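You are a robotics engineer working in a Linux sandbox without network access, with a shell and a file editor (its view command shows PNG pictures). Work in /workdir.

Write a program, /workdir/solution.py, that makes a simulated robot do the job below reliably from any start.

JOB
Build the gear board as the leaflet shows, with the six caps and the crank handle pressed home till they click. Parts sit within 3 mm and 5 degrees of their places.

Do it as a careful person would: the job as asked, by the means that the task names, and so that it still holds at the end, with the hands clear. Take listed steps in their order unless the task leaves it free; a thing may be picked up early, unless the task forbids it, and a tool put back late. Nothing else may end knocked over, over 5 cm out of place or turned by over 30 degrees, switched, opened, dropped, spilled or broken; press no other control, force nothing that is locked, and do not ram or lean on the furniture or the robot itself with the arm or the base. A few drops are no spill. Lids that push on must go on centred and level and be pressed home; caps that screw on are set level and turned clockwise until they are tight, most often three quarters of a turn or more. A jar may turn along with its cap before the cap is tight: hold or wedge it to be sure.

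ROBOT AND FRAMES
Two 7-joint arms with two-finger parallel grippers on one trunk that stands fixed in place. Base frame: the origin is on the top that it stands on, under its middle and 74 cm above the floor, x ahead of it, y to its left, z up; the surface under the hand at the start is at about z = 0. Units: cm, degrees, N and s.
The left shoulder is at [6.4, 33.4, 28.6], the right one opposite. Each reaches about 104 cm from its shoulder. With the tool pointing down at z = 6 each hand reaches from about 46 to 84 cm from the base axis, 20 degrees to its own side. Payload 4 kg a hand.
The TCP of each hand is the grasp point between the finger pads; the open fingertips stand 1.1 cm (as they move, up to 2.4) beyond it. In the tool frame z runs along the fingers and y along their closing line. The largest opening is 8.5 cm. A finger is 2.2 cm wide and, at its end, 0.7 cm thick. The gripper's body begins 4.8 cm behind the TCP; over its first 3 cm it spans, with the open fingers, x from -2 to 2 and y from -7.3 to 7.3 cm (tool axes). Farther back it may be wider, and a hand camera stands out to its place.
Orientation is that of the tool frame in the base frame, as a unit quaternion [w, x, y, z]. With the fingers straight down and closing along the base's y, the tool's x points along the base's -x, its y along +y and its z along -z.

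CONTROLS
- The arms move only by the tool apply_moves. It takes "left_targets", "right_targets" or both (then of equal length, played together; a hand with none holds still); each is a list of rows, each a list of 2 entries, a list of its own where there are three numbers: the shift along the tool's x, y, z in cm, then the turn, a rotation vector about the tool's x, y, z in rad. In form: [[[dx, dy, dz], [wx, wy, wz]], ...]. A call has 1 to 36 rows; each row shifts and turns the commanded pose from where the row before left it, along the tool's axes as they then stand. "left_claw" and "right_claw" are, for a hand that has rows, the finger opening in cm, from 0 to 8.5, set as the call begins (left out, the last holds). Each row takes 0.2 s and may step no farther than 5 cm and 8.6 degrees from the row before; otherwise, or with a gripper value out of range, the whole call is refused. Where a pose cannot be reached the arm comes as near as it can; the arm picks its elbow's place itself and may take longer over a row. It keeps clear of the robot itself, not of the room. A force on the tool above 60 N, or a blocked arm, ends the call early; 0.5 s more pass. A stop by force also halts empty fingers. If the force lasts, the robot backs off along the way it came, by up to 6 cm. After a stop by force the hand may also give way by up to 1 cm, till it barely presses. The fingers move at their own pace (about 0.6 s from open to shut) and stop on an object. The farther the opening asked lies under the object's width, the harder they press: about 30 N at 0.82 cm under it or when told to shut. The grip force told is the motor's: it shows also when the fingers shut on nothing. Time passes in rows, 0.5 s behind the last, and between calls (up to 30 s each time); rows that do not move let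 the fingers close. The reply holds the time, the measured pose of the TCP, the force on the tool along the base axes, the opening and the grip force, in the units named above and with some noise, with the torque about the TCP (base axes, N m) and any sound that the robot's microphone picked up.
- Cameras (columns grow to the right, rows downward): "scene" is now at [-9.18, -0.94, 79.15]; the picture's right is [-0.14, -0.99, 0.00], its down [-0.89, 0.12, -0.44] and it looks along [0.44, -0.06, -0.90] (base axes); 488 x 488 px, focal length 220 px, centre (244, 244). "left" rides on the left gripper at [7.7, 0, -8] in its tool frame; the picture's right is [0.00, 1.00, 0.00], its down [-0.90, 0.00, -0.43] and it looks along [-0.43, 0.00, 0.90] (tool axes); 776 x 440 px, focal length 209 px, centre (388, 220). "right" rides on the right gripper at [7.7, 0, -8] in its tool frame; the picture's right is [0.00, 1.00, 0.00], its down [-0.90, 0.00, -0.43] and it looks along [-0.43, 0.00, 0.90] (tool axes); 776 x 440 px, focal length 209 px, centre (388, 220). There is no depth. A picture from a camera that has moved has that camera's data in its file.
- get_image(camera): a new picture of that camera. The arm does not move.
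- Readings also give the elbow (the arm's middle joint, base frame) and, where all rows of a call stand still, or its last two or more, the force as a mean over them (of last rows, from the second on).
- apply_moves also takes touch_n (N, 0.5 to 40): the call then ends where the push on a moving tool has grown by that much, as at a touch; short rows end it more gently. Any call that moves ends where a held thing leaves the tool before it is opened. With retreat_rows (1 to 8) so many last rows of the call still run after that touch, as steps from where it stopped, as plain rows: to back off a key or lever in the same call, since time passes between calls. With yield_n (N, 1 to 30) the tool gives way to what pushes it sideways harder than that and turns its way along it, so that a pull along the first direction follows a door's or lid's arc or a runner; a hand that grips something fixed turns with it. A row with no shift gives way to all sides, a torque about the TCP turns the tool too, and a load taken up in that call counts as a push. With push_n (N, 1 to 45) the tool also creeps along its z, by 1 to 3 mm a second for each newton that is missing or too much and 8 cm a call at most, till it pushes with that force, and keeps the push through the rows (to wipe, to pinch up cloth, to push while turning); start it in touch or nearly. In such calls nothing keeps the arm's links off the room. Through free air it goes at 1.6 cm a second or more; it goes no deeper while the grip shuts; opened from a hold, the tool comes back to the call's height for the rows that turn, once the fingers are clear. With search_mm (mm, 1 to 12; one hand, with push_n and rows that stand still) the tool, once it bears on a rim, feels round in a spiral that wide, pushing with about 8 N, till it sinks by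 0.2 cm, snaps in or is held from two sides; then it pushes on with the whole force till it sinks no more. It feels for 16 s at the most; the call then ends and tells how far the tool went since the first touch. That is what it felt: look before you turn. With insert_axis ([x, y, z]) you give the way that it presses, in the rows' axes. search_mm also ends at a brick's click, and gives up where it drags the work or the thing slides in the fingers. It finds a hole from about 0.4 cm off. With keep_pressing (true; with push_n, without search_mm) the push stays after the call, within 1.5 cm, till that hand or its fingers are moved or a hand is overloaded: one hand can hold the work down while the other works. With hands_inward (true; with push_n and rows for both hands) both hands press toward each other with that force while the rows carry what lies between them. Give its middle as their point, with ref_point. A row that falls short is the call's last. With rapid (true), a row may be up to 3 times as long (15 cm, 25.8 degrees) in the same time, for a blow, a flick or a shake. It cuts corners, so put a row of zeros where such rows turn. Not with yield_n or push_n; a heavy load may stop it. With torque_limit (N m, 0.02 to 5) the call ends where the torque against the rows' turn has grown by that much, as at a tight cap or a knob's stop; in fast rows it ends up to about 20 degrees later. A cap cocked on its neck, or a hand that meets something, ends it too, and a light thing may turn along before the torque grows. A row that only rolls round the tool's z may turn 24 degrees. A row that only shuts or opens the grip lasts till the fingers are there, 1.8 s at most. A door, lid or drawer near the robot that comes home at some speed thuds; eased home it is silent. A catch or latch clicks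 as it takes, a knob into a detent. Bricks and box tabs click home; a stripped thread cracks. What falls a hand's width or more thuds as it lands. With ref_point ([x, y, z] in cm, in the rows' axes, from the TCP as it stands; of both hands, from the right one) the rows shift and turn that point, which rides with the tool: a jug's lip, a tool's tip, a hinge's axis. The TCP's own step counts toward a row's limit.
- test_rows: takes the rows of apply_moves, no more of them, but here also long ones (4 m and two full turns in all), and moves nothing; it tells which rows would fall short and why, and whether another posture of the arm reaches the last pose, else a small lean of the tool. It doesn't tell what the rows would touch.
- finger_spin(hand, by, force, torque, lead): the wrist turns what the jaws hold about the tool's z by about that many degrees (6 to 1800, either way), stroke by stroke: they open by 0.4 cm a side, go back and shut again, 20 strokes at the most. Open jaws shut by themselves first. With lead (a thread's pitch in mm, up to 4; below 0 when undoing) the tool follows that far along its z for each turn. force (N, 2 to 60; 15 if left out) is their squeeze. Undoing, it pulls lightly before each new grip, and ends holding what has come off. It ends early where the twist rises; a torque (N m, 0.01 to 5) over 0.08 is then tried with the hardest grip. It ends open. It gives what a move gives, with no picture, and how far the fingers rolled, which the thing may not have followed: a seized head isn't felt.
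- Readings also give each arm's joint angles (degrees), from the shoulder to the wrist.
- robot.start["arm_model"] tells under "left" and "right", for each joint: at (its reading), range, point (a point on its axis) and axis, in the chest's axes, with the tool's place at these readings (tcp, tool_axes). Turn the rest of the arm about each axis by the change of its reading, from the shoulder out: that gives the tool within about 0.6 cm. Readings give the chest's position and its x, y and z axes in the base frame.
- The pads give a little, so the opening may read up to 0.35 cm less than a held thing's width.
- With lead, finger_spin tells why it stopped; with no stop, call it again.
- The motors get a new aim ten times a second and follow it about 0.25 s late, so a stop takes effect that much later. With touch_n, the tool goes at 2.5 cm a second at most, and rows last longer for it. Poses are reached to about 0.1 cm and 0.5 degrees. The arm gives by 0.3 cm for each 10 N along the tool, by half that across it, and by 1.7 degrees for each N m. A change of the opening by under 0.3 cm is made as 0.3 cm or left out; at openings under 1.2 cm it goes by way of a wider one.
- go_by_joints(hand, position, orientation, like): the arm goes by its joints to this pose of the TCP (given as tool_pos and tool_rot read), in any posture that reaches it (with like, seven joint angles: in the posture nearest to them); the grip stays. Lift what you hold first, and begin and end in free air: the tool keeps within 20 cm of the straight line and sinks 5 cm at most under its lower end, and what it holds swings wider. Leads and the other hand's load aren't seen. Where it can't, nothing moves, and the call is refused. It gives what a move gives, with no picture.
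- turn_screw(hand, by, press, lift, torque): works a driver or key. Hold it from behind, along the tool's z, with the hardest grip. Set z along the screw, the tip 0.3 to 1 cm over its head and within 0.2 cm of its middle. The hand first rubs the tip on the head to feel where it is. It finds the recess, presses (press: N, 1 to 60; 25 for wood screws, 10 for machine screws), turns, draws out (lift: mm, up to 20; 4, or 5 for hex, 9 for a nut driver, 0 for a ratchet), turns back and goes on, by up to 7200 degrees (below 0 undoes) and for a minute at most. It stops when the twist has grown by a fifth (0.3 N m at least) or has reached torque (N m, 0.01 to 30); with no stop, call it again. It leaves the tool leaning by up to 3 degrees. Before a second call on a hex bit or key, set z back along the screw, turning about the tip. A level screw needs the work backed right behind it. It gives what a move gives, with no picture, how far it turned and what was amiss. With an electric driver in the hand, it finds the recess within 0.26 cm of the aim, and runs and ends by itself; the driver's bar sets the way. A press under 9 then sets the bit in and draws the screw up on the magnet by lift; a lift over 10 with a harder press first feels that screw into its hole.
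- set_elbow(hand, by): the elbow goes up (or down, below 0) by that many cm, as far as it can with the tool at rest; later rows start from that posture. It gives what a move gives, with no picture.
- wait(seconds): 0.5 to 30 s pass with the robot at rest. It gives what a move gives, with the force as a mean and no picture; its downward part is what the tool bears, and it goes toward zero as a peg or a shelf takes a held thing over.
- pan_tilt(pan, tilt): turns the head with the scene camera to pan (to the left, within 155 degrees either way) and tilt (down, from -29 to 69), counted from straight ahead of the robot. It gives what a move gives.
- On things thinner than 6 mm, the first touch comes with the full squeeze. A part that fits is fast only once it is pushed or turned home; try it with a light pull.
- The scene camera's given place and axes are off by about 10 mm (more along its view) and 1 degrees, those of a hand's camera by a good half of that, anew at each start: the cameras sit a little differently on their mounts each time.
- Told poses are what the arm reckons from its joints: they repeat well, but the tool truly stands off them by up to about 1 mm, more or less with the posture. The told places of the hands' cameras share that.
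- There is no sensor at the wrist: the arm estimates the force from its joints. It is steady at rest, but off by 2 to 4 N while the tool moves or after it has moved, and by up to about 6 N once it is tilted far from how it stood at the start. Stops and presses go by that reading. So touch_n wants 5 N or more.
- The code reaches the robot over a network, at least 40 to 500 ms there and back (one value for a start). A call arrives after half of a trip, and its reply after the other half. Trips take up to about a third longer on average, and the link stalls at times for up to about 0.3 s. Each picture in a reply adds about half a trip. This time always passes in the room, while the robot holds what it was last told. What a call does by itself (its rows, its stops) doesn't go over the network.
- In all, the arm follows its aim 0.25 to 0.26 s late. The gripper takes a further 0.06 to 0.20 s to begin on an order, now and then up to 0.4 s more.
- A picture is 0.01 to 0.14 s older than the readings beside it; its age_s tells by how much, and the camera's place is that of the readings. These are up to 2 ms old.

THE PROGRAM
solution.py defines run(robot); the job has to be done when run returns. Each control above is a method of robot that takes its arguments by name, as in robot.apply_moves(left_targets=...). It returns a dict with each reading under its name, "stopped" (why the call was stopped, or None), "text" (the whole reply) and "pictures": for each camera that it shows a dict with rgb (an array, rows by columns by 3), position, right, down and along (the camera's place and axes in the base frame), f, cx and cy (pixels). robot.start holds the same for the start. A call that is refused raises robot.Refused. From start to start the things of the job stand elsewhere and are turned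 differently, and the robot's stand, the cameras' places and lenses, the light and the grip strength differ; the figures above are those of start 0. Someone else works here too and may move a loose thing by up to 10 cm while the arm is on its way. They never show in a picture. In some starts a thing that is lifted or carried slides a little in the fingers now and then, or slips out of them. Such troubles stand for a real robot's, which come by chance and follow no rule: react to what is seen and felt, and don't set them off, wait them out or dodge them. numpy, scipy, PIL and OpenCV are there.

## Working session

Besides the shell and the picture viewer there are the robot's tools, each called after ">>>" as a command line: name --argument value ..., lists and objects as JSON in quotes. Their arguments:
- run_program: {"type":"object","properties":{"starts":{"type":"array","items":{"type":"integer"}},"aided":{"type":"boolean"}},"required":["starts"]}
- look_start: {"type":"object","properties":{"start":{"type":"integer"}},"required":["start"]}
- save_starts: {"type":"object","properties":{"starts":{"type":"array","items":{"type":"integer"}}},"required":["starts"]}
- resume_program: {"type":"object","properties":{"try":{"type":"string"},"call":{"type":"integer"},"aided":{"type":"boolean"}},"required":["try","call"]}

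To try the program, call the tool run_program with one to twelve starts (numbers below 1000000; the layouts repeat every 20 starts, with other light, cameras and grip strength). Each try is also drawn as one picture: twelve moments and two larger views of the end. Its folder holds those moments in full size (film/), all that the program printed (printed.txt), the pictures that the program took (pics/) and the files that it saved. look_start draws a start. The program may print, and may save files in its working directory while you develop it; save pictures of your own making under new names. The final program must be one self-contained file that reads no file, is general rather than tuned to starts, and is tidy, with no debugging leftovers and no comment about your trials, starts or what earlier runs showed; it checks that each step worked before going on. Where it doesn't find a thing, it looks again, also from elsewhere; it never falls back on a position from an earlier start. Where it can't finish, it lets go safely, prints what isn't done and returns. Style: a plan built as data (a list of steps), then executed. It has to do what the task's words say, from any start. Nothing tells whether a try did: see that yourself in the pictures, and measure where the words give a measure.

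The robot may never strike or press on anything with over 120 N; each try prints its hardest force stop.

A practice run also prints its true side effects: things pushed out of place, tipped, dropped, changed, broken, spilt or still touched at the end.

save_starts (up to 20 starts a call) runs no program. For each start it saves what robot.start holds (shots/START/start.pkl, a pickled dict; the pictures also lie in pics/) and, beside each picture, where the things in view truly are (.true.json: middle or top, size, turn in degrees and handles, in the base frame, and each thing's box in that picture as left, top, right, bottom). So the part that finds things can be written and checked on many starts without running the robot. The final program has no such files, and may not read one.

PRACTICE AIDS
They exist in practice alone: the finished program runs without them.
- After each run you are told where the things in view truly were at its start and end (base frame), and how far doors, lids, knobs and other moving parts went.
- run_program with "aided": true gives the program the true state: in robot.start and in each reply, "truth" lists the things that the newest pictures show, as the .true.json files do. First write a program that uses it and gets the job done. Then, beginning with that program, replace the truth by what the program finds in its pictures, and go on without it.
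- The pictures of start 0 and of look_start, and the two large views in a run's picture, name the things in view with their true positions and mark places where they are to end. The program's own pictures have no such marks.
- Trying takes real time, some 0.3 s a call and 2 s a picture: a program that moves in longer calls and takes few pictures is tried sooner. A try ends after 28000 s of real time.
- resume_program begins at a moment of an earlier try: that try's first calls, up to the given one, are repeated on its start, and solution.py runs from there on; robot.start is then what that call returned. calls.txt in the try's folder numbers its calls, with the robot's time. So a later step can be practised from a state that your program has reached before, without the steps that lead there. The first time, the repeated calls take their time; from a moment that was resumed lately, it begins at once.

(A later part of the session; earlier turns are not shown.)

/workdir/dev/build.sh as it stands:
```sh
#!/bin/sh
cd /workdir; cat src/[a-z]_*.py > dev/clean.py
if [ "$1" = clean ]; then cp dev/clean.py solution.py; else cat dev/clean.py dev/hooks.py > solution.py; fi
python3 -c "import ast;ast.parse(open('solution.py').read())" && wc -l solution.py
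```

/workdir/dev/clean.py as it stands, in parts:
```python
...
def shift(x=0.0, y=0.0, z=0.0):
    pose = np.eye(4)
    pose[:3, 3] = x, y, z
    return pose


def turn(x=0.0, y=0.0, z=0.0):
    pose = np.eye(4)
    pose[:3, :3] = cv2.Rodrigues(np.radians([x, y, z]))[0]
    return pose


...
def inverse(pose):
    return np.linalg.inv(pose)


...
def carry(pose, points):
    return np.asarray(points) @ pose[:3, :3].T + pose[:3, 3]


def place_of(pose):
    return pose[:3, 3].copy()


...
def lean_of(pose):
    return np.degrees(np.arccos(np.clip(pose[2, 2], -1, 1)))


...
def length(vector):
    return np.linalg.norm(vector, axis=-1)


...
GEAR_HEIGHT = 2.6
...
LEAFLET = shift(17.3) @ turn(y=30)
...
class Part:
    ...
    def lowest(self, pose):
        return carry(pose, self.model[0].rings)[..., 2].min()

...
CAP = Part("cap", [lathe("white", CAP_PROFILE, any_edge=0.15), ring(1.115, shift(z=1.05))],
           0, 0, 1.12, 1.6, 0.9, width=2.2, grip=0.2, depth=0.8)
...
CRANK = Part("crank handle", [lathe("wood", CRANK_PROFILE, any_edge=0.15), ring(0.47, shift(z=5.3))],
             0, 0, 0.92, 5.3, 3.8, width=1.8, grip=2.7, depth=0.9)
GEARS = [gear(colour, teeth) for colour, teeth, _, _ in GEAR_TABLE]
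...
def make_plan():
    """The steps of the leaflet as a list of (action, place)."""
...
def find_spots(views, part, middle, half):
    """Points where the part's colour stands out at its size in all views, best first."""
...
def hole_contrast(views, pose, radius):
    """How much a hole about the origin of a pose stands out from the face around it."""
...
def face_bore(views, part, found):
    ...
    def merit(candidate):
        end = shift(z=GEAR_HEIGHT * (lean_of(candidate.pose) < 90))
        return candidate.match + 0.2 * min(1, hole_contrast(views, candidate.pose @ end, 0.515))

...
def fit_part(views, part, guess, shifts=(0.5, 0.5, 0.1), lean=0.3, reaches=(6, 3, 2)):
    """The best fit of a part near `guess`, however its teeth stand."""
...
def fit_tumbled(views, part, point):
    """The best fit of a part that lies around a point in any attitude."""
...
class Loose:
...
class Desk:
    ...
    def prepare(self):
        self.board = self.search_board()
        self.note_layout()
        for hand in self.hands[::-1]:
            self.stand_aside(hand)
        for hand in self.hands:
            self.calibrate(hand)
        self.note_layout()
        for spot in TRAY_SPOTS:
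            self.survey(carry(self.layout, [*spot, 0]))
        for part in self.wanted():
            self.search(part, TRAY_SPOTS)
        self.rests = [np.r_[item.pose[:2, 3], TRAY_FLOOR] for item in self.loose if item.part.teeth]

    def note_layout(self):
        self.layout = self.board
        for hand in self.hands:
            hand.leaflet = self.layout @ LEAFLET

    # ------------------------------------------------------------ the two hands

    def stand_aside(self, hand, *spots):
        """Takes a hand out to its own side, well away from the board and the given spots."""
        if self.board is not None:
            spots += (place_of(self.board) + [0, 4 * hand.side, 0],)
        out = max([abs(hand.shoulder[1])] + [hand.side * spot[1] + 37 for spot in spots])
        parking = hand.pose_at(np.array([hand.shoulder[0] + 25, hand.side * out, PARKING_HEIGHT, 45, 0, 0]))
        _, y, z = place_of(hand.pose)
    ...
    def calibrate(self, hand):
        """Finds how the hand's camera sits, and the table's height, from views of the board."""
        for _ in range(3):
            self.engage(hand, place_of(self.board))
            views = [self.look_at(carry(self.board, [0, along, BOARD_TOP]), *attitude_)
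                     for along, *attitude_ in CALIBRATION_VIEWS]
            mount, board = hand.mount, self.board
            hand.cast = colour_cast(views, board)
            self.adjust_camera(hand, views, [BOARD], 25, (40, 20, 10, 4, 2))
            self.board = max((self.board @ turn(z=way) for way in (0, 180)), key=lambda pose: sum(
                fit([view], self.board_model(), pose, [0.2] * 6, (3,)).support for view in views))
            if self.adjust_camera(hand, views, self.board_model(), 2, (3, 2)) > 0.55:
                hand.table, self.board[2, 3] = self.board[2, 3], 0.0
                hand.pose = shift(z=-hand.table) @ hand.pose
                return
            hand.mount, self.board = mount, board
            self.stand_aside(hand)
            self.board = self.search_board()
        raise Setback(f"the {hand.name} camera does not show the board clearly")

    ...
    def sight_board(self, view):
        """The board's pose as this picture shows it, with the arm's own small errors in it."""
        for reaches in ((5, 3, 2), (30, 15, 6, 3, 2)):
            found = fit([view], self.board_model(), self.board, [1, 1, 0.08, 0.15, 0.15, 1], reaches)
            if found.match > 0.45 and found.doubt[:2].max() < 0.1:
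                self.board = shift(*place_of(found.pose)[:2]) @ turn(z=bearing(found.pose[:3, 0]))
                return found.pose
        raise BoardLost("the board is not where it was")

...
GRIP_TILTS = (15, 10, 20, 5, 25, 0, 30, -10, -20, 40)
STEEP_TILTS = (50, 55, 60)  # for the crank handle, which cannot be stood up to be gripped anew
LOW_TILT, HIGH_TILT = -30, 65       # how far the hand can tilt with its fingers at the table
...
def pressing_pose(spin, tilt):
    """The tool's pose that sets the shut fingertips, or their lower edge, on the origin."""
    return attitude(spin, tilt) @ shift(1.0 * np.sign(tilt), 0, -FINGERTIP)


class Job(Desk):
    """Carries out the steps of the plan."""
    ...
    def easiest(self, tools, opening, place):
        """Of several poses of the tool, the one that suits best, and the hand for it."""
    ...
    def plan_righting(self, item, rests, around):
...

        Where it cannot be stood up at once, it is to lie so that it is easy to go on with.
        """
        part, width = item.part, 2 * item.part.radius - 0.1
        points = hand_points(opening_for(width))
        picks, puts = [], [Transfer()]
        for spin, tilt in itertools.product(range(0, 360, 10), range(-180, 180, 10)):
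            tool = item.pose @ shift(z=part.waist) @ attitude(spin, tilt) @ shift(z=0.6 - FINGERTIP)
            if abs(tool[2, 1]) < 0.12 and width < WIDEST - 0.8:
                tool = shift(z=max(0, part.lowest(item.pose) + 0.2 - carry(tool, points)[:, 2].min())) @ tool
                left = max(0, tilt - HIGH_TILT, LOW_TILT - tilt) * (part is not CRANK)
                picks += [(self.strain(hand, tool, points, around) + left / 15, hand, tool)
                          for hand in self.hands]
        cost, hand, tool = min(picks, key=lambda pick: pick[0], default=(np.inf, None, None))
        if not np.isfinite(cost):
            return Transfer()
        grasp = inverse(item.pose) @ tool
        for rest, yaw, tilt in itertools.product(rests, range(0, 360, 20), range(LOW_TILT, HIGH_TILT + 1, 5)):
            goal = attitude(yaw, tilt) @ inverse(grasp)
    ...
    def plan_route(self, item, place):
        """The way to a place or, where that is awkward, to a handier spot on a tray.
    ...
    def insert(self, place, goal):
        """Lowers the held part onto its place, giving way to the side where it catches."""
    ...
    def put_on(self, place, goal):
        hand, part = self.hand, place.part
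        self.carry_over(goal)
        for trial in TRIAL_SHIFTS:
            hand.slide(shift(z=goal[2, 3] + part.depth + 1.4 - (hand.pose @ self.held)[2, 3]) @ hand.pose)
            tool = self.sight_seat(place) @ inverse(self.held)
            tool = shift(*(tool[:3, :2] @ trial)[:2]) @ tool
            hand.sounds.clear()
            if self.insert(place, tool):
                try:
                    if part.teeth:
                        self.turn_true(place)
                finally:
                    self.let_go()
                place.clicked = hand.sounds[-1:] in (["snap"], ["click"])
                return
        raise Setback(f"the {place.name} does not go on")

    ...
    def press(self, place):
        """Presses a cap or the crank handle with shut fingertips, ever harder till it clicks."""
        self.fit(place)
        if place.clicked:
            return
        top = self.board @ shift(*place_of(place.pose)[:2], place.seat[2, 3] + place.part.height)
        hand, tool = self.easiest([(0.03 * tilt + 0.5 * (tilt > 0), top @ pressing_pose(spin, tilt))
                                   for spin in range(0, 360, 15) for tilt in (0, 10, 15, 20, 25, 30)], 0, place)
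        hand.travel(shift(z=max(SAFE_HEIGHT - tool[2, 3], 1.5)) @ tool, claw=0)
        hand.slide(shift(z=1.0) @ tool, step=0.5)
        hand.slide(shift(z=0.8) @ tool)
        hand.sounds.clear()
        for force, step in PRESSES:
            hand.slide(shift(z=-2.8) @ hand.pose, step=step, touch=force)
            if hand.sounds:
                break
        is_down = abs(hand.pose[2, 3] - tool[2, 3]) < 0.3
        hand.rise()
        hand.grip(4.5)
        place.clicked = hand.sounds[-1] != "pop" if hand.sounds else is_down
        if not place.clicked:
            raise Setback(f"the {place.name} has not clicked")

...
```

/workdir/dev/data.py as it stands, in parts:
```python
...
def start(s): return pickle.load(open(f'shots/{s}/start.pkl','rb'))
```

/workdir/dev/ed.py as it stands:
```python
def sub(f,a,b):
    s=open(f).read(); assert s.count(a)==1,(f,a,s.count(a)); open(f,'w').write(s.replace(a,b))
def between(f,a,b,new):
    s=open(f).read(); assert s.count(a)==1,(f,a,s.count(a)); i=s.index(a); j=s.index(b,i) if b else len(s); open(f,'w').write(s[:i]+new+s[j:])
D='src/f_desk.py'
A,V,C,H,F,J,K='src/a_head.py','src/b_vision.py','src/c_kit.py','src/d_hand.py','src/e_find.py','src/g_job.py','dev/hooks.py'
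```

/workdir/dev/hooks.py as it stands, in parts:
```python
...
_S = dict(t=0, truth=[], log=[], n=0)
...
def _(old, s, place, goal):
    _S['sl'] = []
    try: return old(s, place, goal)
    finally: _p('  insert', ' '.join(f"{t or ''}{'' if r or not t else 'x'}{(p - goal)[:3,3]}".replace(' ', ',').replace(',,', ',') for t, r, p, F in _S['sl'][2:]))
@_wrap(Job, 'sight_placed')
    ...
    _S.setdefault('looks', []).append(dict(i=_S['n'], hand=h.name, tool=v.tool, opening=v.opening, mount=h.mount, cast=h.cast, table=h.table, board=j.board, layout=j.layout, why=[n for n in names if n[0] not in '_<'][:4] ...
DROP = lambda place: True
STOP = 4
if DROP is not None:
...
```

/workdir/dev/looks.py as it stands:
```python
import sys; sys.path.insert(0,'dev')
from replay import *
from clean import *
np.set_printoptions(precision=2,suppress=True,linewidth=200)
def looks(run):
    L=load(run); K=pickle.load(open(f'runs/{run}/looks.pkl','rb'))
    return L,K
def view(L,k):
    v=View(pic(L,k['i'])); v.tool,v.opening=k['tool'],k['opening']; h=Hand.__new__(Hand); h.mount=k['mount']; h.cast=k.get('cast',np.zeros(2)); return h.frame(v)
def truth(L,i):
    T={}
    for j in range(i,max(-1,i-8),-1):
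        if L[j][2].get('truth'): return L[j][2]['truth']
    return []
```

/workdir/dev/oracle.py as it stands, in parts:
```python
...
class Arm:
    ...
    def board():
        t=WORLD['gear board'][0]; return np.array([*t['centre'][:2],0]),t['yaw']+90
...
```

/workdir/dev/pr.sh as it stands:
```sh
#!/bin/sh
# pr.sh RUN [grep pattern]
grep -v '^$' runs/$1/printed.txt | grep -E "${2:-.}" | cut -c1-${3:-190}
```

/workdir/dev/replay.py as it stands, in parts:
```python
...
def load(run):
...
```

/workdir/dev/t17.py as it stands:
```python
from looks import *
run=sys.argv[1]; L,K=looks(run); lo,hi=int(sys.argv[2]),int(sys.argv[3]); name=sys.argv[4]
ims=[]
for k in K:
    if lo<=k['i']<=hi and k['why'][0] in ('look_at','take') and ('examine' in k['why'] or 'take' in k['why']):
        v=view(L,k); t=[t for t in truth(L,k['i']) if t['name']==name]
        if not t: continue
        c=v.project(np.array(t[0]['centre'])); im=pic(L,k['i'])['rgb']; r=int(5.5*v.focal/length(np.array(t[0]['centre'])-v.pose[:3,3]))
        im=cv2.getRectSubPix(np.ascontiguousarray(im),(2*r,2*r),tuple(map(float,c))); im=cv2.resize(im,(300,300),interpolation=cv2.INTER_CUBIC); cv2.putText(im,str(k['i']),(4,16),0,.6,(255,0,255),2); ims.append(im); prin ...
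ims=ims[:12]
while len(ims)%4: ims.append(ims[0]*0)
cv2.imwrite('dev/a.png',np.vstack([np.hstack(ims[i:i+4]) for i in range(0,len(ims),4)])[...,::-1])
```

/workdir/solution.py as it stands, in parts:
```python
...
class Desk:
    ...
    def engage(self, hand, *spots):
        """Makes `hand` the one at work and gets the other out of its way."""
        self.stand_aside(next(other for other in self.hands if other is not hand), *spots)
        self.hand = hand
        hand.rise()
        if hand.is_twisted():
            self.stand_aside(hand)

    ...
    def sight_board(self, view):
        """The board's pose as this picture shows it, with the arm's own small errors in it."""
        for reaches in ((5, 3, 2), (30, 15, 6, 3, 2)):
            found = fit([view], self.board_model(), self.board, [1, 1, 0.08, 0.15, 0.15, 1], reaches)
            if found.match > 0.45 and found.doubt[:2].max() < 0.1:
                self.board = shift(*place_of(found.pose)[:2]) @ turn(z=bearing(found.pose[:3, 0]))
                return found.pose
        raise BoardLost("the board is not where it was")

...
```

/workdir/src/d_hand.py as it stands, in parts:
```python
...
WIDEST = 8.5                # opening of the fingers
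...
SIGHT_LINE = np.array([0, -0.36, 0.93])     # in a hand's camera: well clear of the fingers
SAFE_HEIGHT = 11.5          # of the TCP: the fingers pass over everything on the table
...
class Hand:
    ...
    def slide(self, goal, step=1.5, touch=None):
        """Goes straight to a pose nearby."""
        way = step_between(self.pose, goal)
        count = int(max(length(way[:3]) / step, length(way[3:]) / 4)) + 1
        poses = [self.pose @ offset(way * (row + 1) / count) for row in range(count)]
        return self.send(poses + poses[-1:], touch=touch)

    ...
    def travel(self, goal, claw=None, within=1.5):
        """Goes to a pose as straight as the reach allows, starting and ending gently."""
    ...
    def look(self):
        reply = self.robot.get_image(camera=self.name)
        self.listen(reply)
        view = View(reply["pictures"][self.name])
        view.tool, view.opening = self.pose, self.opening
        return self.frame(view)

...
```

```bash
cd /workdir && cat runs/01[47]_*/printed.txt | grep -o 'board m [0-9.]*' | sort | uniq -c | head -12; cat > dev/t20.py <<'E'
from looks import *
S=pickle.load(open('shots/0/start.pkl','rb'))
class R: start=S
def job(bx,by,dx,dy,yaw):
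    j=Job(R,make_plan()); j.board=shift(bx,by); j.note_layout(); j.engage=lambda h,*a: setattr(j,'hand',h); j.examine=lambda *a: None
    G=[(8,26.5,-86),(8,37.7,-49),(9.5,-24.5,-16),(-4,24.8,25),(-3.4,-24.3,58),(-4.3,36.4,99)]
    j.loose=[Loose(p,shift(bx+x,by+y,.4)@turn(z=a)) for p,(x,y,a) in zip(GEARS,G)]
    j.rests=[place_of(i.pose) for i in j.loose]
    j.loose+=[Loose(CAP,shift(bx+x,by+y,.4)) for x in(-5.7,-.1,5.5) for y in(-32,-37.8)]+[Loose(CRANK,shift(bx+11,by-37.5,.6))]
    j.board=shift(bx+dx,by+dy)@turn(z=yaw); return j
def dry(j):
    o=[]
    for pl in j.places:
        s=''
        try:
            for _ in range(3):
                it=min((i for i in j.loose if i.part is pl.part),key=lambda i:length(place_of(i.pose-j.board)))
                w,d=j.plan_route(it,pl); j.hand=w.hand; j.loose.remove(it); s+=w.hand.name[0]
                if d: s+=f'{w.cost:.0f}'; break
                j.loose.append(Loose(it.part,w.goal))
        except Setback: s+='--'
        pl.pose=pl.seat
        if not pl.part.teeth:
            top=j.board@shift(*place_of(pl.seat)[:2],pl.seat[2,3]+pl.part.height)
            try: j.easiest([(0,top@pressing_pose(sp,t)) for sp in range(0,360,15) for t in (0,10,15,20,25,30)],0,pl)
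            except Setback: s+='!'
        o.append(s)
    return ' '.join(o)
if __name__=='__main__':
  for bx,by in eval(sys.argv[1]):
    for dx,dy,yaw in eval(sys.argv[2]): print((bx,by),(dx,dy,yaw),dry(job(bx,by,dx,dy,yaw)),flush=True)
E
D='[(-9,1,14),(-9,-2,-14),(-6,0,0),(7,1,8),(7,-1,-8)]'
time (python3 dev/t20.py '[(30,-9.9),(26.4,-20.5),(30,11.3)]' "$D" > /tmp/o1 & python3 dev/t20.py '[(22.9,-17),(30,-17),(26.4,-13.4)]' "$D" > /tmp/o2; wait); cat /tmp/o1 /tmp/o2
```

```text
      1 board m 0.71
      2 board m 0.75
      2 board m 0.76
      1 board m 0.77
      2 board m 0.78
      4 board m 0.80
      3 board m 0.81
      5 board m 0.82
      6 board m 0.83
      6 board m 0.84
      5 board m 0.85
      8 board m 0.86
(30, -9.9) (-9, 1, 14) l1 l1 r1 l1 l1 l1 r1 r1 r1 r0 r0 r0 r1
(30, -9.9) (-9, -2, -14) l1 l1 r1 r1 r1 l1 r1 r1 r1 r0 r1 r1 r1
(30, -9.9) (-6, 0, 0) l1 l1 r1 l1 r1 l1 r1 r1 r1 r0 r0 r0 r1
(30, -9.9) (7, 1, 8) l1 l1 r0 l1 r1 l1 r1 r0 r0 r0 r0 r0 r1
(30, -9.9) (7, -1, -8) l1 l1 r0 l1 l1 l1 r1 r0 r0 r0 r0 r0 r1
(26.4, -20.5) (-9, 1, 14) l1 l1 r1 l1 r1 l3 r1 r1 r1 r0 r2 rl2! r1
(26.4, -20.5) (-9, -2, -14) r1 r1 r1 r1 rl3 -- r1 r0 r1 r1 rl3! --! r1
(26.4, -20.5) (-6, 0, 0) r1 l1 r1 r1 r1 l3 r1 r0 r1 r0 r1 rl2! r1
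(26.4, -20.5) (7, 1, 8) l1 l1 r0 r1 r0 r1 r0 r0 r0 r0 r0 r0 r1
(26.4, -20.5) (7, -1, -8) l1 l1 r0 r1 r0 r1 r0 r0 r0 r0 r0 r0 r1
(30, 11.3) (-9, 1, 14) l1 l1 l1 l0 l1 l1 l1 l1 l1 l1 l1 l1 l2
(30, 11.3) (-9, -2, -14) l1 l1 l0 l1 l1 l1 l1 l1 l0 l1 l1 l1 l1
(30, 11.3) (-6, 0, 0) l0 l1 l0 l1 l1 l0 l1 l1 l0 l1 l1 l1 l1
(30, 11.3) (7, 1, 8) l1 l1 l0 l1 l1 l0 l0 l1 l1 r1 r0 r0 l1
(30, 11.3) (7, -1, -8) l1 l1 l0 l1 l0 l0 l0 l1 l1 r1 r1 r1 r1
(22.9, -17) (-9, 1, 14) l2 l1 r2 l1 l2 l3 r1 r1 r1 r1 r2 rl3! r2!
(22.9, -17) (-9, -2, -14) r1 l1 r1 r2 rl3 -- r1 r1 r1 r1 rl4! --! r1
(22.9, -17) (-6, 0, 0) r1 l1 r1 r2 r2 l3 r1 r1 r1 r1 r2 rl3! r1
(22.9, -17) (7, 1, 8) l1 l0 r0 r1 r0 l1 r1 r0 r0 r0 r0 r0 r1
(22.9, -17) (7, -1, -8) l1 l1 r0 r1 r1 l1 r1 r0 r0 r0 r0 r0 r1
(30, -17) (-9, 1, 14) l1 l1 r1 l1 r1 r1 r1 r1 r0 r0 r0 r0 r1
(30, -17) (-9, -2, -14) l1 l1 r1 r1 r1 l2 r1 r0 r0 r0 r1 rl2! r1
(30, -17) (-6, 0, 0) l1 l1 r1 r1 r1 r1 r1 r0 r0 r0 r0 r0 r1
(30, -17) (7, 1, 8) l1 l1 r0 l1 r1 l1 r0 r0 r0 r0 r0 r0 r1
(30, -17) (7, -1, -8) l1 l1 r0 l1 r1 r1 r0 r0 r0 r0 r0 r0 r1
(26.4, -13.4) (-9, 1, 14) l1 l1 r1 l1 r2 l1 r1 r1 r1 r0 r1 r1 r1
(26.4, -13.4) (-9, -2, -14) r1 l1 r1 r1 r1 l3 r1 r1 r1 r1 r1 rl3! r1
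(26.4, -13.4) (-6, 0, 0) l1 l1 r1 l1 r1 l1 r1 r1 r1 r0 r1 r1 r1
(26.4, -13.4) (7, 1, 8) l1 l0 r0 l1 r1 l1 r1 r0 r0 r0 r0 r0 r1
(26.4, -13.4) (7, -1, -8) l1 l1 r0 l1 r1 l1 r1 r0 r0 r0 r0 r0 r1
real	1m42.595s
user	3m3.849s
sys	0m0.199s
```

```bash
cd /workdir && dev/pr.sh 017_start29 . 200 | sed -n '16,36p' | cut -c1-200; python3 - <<'E'
import pickle,numpy as np
L=pickle.load(open('/workdir/runs/017_start29/log.pkl','rb'))
for i in range(108,150):
    n,kw,r=L[i]
    if kw.get('left_claw')==0 or kw.get('right_claw')==0: print(i,r.get('left_tool_pos'),r.get('left_width'),r.get('right_tool_pos'),r.get('right_width'),[(t['centre'],t['tilt']) for t in r.get('truth') or [] if 'yellow' in t['name']])
E
python3 dev/t17.py 017_start29 100 150 'yellow gear' | cut -c1-200
```

```text
[92 215] TOOK yellow gear left 1.1 [39. 48. 35. 14.] -> [ 32.  17. 328.  14.] 2.4 err [ 0.02 -0.1   0.  ] -4.4 tilt 0
DROP yellow gear 0.98 [32.47 17.7 ] [([34.0, 24.7, 4.0], 126)]
fit yellow gear: dropped
[100 228]   placed yellow gear None False
[102 230]   placed yellow gear None False
[112 248] examine yellow gear [33.83 24.91  3.5 ] ('yellow gear', array([34.05, 25.72,  4.86]), array([-0.03, -0.81, -0.58]), 'err [ 0.01 -0.03  0.1 ] -6.0 tilt 126')
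[112 248] survey [32.58 17.91] ['gre 39,-13,0.4,0', 'pur 27,-13,0.4,0', 'cap 24,-21,0.4,0', 'cap 24,-27,0.4,0', 'cap 30,-21,0.4,0', 'cap 35,-27,0.4,0', 'cap 35,-21,0.4,0', 'cap 30,-27,0.4,0', 'cra 41,
fit yellow gear: the fingers missed the yellow gear
[124 273]   placed yellow gear None False
[126 276]   placed yellow gear None False
[136 292] examine yellow gear [34.07 24.94  3.  ] ('yellow gear', array([34.04, 25.71,  4.85]), array([-0.02, -0.81, -0.58]), 'err [ 0.01 -0.05  0.09] -16.4 tilt 126')
[136 292] survey [33.82 23.69] ['gre 39,-13,0.4,0', 'pur 27,-13,0.4,0', 'cap 24,-21,0.4,0', 'cap 24,-27,0.4,0', 'cap 30,-21,0.4,0', 'cap 35,-27,0.4,0', 'cap 35,-21,0.4,0', 'cap 30,-27,0.4,0', 'cra 41,
fit yellow gear: the fingers missed the yellow gear
[148 317]   placed yellow gear None False
[150 320]   placed yellow gear None False
[160 336] examine yellow gear [33.94 24.88  3.5 ] ('yellow gear', array([34.03, 25.71,  4.84]), array([-0.03, -0.81, -0.59]), 'err [-0.01 -0.04  0.08] -6.4 tilt 126')
[160 336] survey [33.94 23.63] ['gre 39,-13,0.4,0', 'pur 27,-13,0.4,0', 'cap 24,-21,0.4,0', 'cap 24,-27,0.4,0', 'cap 30,-21,0.4,0', 'cap 35,-27,0.4,0', 'cap 35,-21,0.4,0', 'cap 30,-27,0.4,0', 'cra 41,
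fit yellow gear: the fingers missed the yellow gear
[172 363]   placed yellow gear None False
[174 365]   placed yellow gear None False
[184 382] examine yellow gear [33.86 24.94  3.5 ] ('yellow gear', array([34.03, 25.69,  4.82]), array([-0.03, -0.81, -0.58]), 'err [-0.01 -0.07  0.06] 17.1 tilt 126')
119 [33.82, 23.69, 9.58] 0.0 [39.85, -33.03, 20.01] 4.51 [([34.0, 24.7, 4.0], 126)]
143 [33.93, 23.63, 9.67] 0.0 [39.85, -33.03, 20.01] 4.51 [([34.0, 24.7, 4.0], 126)]
108 ['look_at', 'examine', 'survey', 'recover'] {'name': 'yellow gear', 'centre': [34.0, 24.7, 4.0], 'size': [4.9, 4.9, 2.6], 'yaw': -25.0, 'tilt': 126, 'foot_top_z': [0.5, 7.6]}
110 ['look_at', 'examine', 'survey', 'recover'] {'name': 'yellow gear', 'centre': [34.0, 24.7, 4.0], 'size': [4.9, 4.9, 2.6], 'yaw': -25.0, 'tilt': 126, 'foot_top_z': [0.5, 7.6]}
112 ['look_at', 'examine', 'survey', 'recover'] {'name': 'yellow gear', 'centre': [34.0, 24.7, 4.0], 'size': [4.9, 4.9, 2.6], 'yaw': -25.0, 'tilt': 126, 'foot_top_z': [0.5, 7.6]}
114 ['look_at', 'take', 'fit', 'perform'] {'name': 'yellow gear', 'centre': [34.0, 24.7, 4.0], 'size': [4.9, 4.9, 2.6], 'yaw': -25.0, 'tilt': 126, 'foot_top_z': [0.5, 7.6]}
117 ['take', 'fit', 'perform', 'run'] {'name': 'yellow gear', 'centre': [34.0, 24.7, 4.0], 'size': [4.9, 4.9, 2.6], 'yaw': -25.0, 'tilt': 126, 'foot_top_z': [0.5, 7.6]}
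132 ['look_at', 'examine', 'survey', 'recover'] {'name': 'yellow gear', 'centre': [34.0, 24.7, 4.0], 'size': [4.9, 4.9, 2.6], 'yaw': -25.0, 'tilt': 126, 'foot_top_z': [0.5, 7.6]}
134 ['look_at', 'examine', 'survey', 'recover'] {'name': 'yellow gear', 'centre': [34.0, 24.7, 4.0], 'size': [4.9, 4.9, 2.6], 'yaw': -25.0, 'tilt': 126, 'foot_top_z': [0.5, 7.6]}
136 ['look_at', 'examine', 'survey', 'recover'] {'name': 'yellow gear', 'centre': [34.0, 24.7, 4.0], 'size': [4.9, 4.9, 2.6], 'yaw': -25.0, 'tilt': 126, 'foot_top_z': [0.5, 7.6]}
138 ['look_at', 'take', 'fit', 'perform'] {'name': 'yellow gear', 'centre': [34.0, 24.7, 4.0], 'size': [4.9, 4.9, 2.6], 'yaw': -25.0, 'tilt': 126, 'foot_top_z': [0.5, 7.6]}
141 ['take', 'fit', 'perform', 'run'] {'name': 'yellow gear', 'centre': [34.0, 24.7, 4.0], 'size': [4.9, 4.9, 2.6], 'yaw': -25.0, 'tilt': 126, 'foot_top_z': [0.5, 7.6]}
```

View /workdir/dev/a.png

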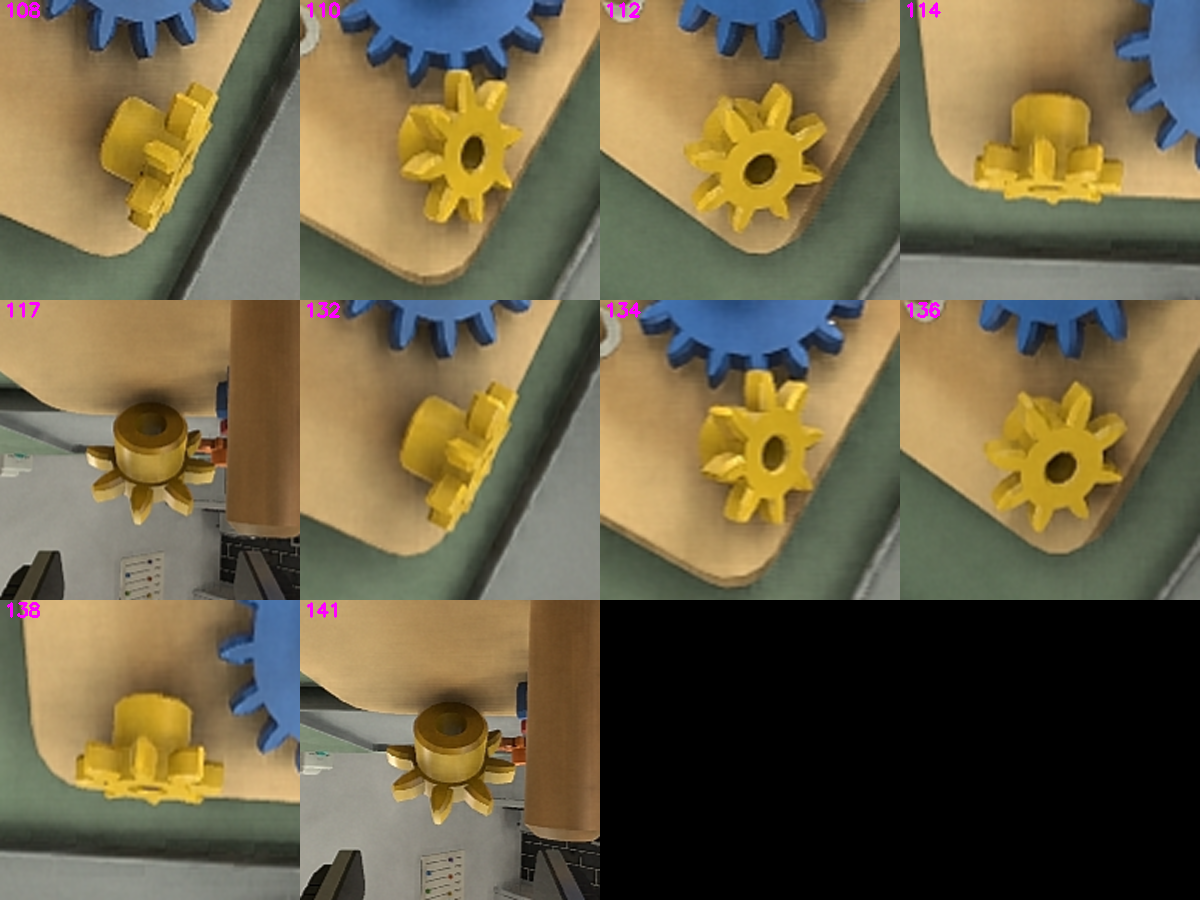

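```bash
cd /workdir && cat > dev/t21.py <<'E'
from looks import *
P={p.name:p for p in GEARS}
for run in sys.argv[1:]:
    L,K=looks(run); E=[k for k in K if k['why'][1]=='examine']; seen={}
    for a in range(0,len(E)-2,3):
        ks=E[a:a+3]; vs=[view(L,k) for k in ks]
        v=vs[1]; d=v.pose[:3,:3]@SIGHT_LINE; spot=v.pose[:3,3]+19*d
        for t in [t for t in truth(L,ks[1]['i']) if t['name'] in P and length(np.array(t['centre'][:2])-spot[:2])<4 and t['tilt']>2]:
            key=(t['name'],tuple(np.round(t['centre']))); seen[key]=seen.get(key,0)+1
            if seen[key]>1+2*(run[-2:]=='35'): continue
            part=P[t['name']]; pts=find_spots(vs,part,np.array(t['centre']),3)
            if not len(pts): continue
            f=fit_tumbled(vs,part,pts[0]); g=fit_part(vs,part,f.pose@shift(z=1)@turn(x=180),[.3]*3,8,(4,3,2,2))
            hc=lambda c:[round(hole_contrast([v],c.pose@shift(z=GEAR_HEIGHT*(lean_of(c.pose)<90)),.515),1) for v in vs]
            print(run[-2:],t['name'][:6],t['tilt'],'|',round(lean_of(f.pose)),f"{f.match:.2f}",np.array(hc(f)),'|',round(lean_of(g.pose)),f"{g.match:.2f}",np.array(hc(g)))
E
python3 dev/t21.py 017_start25 017_start26 017_start27 017_start28 017_start30 > /tmp/o1 & python3 dev/t21.py 017_start31 017_start32 017_start33 017_start34 017_start35 016_start22 > /tmp/o2; wait; cat /tmp/o1 /tmp/o2
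```

```text
25 blue g 34 | 34 0.95 [1.7 2.3 1.3] | 147 0.92 [0.1 0.7 1. ]
25 yellow 121 | 120 0.86 [0.2 1.3 1.9] | 59 0.52 [0.  0.  0.3]
26 blue g 17 | 17 0.92 [2.7 2.9 2.6] | 163 0.92 [0.4 1.1 2.9]
26 yellow 97 | 97 0.88 [1.6 0.8 0.4] | 82 0.49 [0.1 0.  0. ]
27 blue g 9 | 9 0.90 [3.  3.1 2.3] | 171 0.89 [0.7 1.2 1.6]
27 yellow 20 | 21 0.82 [2.6 2.5 2. ] | 160 0.65 [2.7 0.6 0.2]
28 blue g 8 | 8 0.89 [2.9 2.8 2.2] | 173 0.89 [0.7 0.9 1.5]
28 yellow 121 | 121 0.82 [1.1 0.1 1.5] | 58 0.38 [0.  0.  0.4]
30 blue g 11 | 11 0.84 [3.  2.3 2.4] | 169 0.83 [1.  2.  0.9]
31 blue g 33 | 33 0.94 [2.4 1.8 2.5] | 147 0.91 [0.1 0.4 0.9]
31 yellow 38 | 37 0.85 [2.  2.1 2. ] | 144 0.58 [0.1 0.5 0.3]
32 blue g 8 | 7 0.87 [3.2 2.4 2.4] | 173 0.87 [1.4 1.2 1.3]
32 yellow 16 | 16 0.94 [2.9 2.4 2. ] | 166 0.72 [0.5 1.4 1.6]
33 yellow 126 | 127 0.86 [2.1 1.7 0.7] | 52 0.49 [0.7 0.1 0. ]
34 blue g 10 | 10 0.93 [2.9 3.  2.4] | 170 0.93 [1.1 1.  2.1]
35 blue g 11 | 11 0.84 [3.  3.1 2.3] | 169 0.83 [0.6 0.9 1.7]
35 blue g 11 | 11 0.81 [2.8 3.  2.3] | 169 0.80 [0.6 1.  1.7]
35 blue g 11 | 11 0.84 [3.  3.  2.3] | 170 0.83 [0.6 0.9 1.7]
22 blue g 29 | 29 0.96 [2.7 1.3 2.5] | 151 0.96 [0.1 1.2 0.8]
22 yellow 126 | 126 0.96 [2.3 1.5 1.3] | 54 0.48 [0.  0.1 0.1]
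22 yellow 121 | 120 0.92 [2.  0.1 1. ] | 60 0.48 [0.1 0.  0. ]
22 red ge 30 | 30 0.89 [3.5 2.4 2.2] | 150 0.76 [0.3 2.4 0.2]
22 purple 131 | 132 0.91 [2.6 1.8 1.4] | 48 0.67 [0.3 0.2 0.2]
22 orange 48 | 47 0.86 [2.5 1.5 1.5] | 133 0.73 [0.3 0.4 0.2]
```

```bash
cd /workdir && cat runs/01[3-7]_*/printed.txt | grep -oE 'calib (left|right) [0-9.]*' | awk '{print $3}' | sort | uniq -c | head -8; cat > /tmp/e3.py <<'E'
import sys; sys.path.insert(0,'dev')
from ed import *
sub(F,'candidate.match + 0.2 * min(1, hole_contrast(views, candidate.pose @ end, 0.515))','candidate.match + 0.08 * hole_contrast(views, candidate.pose @ end, 0.515)')
between(J,'            if abs(tool[2, 1]) < 0.12 and width','                left = max(0, tilt','''            lift = max(0, part.lowest(item.pose) + 0.2 - carry(tool, points)[:, 2].min())
            if abs(tool[2, 1]) < 0.12 and lift < 1.0 and width < WIDEST - 0.8:
                tool = shift(z=lift) @ tool
''')
between(J,'        top = self.board @ shift(*place_of(place.pose)','        hand.slide(shift(z=1.0) @ tool, step=0.5)','''        top = self.board @ shift(*place_of(place.pose)[:2], place.seat[2, 3] + place.part.height)
        hand, tool = self.easiest([(0.03 * tilt + 0.5 * (tilt > 0), top @ pressing_pose(spin, tilt))
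                                   for spin in range(0, 360, 15) for tilt in PRESS_TILTS], 0, place)
        hand.travel(shift(z=max(SAFE_HEIGHT - tool[2, 3], 1.5)) @ tool, claw=0)
        tool = inverse(self.board) @ tool
        self.sight_board(hand.look())
        tool = self.board @ tool
''')
sub(J,'STEEP_TILTS = (50','PRESS_TILTS = (0, 10, 15, 20, 25, 30, 35, 40)\nSTEEP_TILTS = (50')
sub(J,'''            hand.slide(shift(z=goal[2, 3] + part.depth + 1.4 - (hand.pose @ self.held)[2, 3]) @ hand.pose)
''','''            gap = (hand.pose @ self.held)[2, 3] - goal[2, 3] - part.depth
            hand.slide(shift(z=1.4 - gap) @ hand.pose, step=0.5, touch=12 if gap > 1.4 else None)
''')
sub(D,'found.match > 0.45 and found.doubt','found.match > 0.58 and found.doubt')
sub(D,'''            self.calibrate(hand)
        self.note_layout()
''','''            self.calibrate(hand)
            self.note_layout()
''')
between(D,'    def note_layout(self):','    # ------------------------------------------------------------ the two hands','''    def note_layout(self):
        """The leaflet and the trays stand around the place where the board was first set out."""
        if self.layout is None or length(place_of(self.board - self.layout)) < 4:
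            self.layout = self.board
            for hand in self.hands:
                hand.leaflet = self.layout @ LEAFLET

''')
sub(D,'(3, 2)) > 0.55:','(3, 2)) > 0.72:')
sub(K,'DROP = lambda place: True\nSTOP = 4','DROP = None\nSTOP = 0')
sub(K,"for t, r, p, F in _S['sl'][2:]","for t, r, p, F in _S['sl'][2:]")
E
python3 /tmp/e3.py && dev/build.sh && python3 dev/t20.py '[(26.4,-20.5),(22.9,-17)]' '[(-9,1,14),(-6,0,0)]'
```

```text
      1 0.49
      1 0.58
      1 0.74
      1 0.85
      1 0.86
      1 0.87
      1 0.88
     10 0.89
1659 solution.py
(26.4, -20.5) (-9, 1, 14) l1 l1 r1 l1 r1 l3 r1 r1 r1 r0 r2 rl2! r1
(26.4, -20.5) (-6, 0, 0) r1 l1 r1 r1 r1 l3 r1 r0 r1 r0 r1 rl2! r1
(22.9, -17) (-9, 1, 14) l2 l1 r2 l1 l2 l3 r1 r1 r1 r1 r2 rl3! r2!
(22.9, -17) (-6, 0, 0) r1 l1 r1 r2 r2 l3 r1 r1 r1 r1 r2 rl3! r1
```

```bash
cd /workdir && grep -E 'calib (left|right) 0\.[4-7]' runs/01[3-7]_*/printed.txt; sed -i 's/for t in (0,10,15,20,25,30)\]/for t in PRESS_TILTS]/' dev/t20.py; python3 - <<'E'
import sys; sys.path.insert(0,'dev')
from ed import *
sub(J,'PRESS_TILTS = (0, 10, 15, 20, 25, 30, 35, 40)','PRESS_TILTS = (0, 10, 15, 20, 25, 30, 40, -10, -20, -30)')
sub(J,'(0.03 * tilt + 0.5 * (tilt > 0), top','(0.03 * abs(tilt) + 0.5 * (tilt != 0), top')
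E
dev/build.sh; python3 dev/t20.py '[(26.4,-20.5),(22.9,-17)]' '[(-9,1,14),(-6,0,0)]'
```

```text
runs/013_start6/printed.txt:[16 34] calib left 0.74 [ 8.5   0.03 -9.09] [29.97 -9.9   0.04] 0.01
runs/013_start6/printed.txt:[31 70] calib right 0.49 [ 8.13 -0.03 -7.52] [29.97 -9.88  0.06] -0.11
runs/013_start6/printed.txt:[47 108] calib right 0.58 [ 8.09  0.01 -7.54] [29.98 -9.89  0.02] -0.01
1659 solution.py
(26.4, -20.5) (-9, 1, 14) l1 l1 r1 l1 r1 l3 r1 r1 r1 r0 r2 rl2 r1
(26.4, -20.5) (-6, 0, 0) r1 l1 r1 r1 r1 l3 r1 r0 r1 r0 r1 rl2 r1
(22.9, -17) (-9, 1, 14) l2 l1 r2 l1 l2 l3 r1 r1 r1 r1 r2 rl3 r2
(22.9, -17) (-6, 0, 0) r1 l1 r1 r2 r2 l3 r1 r1 r1 r1 r2 rl3 r1
```

```bash
cd /workdir && python3 - <<'E'
import sys; sys.path.insert(0,'dev')
from ed import *
sub(D,'for reaches in ((5, 3, 2), (30, 15, 6, 3, 2)):','for reaches, enough in (((5, 3, 2), 0.45), ((30, 15, 6, 3, 2), 0.65)):')
sub(D,'found.match > 0.58 and found.doubt','found.match > enough and found.doubt')
sub(D,'''        for _ in range(3):
            self.engage(hand, place_of(self.board))''','''        for enough in (0.75, 0.6, 0.45):
            self.engage(hand, place_of(self.board))''')
sub(D,'(3, 2)) > 0.72:','(3, 2)) > enough:')
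E
dev/build.sh; grep -n '^DROP\|^STOP' solution.py
```

```text
1659 solution.py
1629:DROP = None
1630:STOP = 0
```

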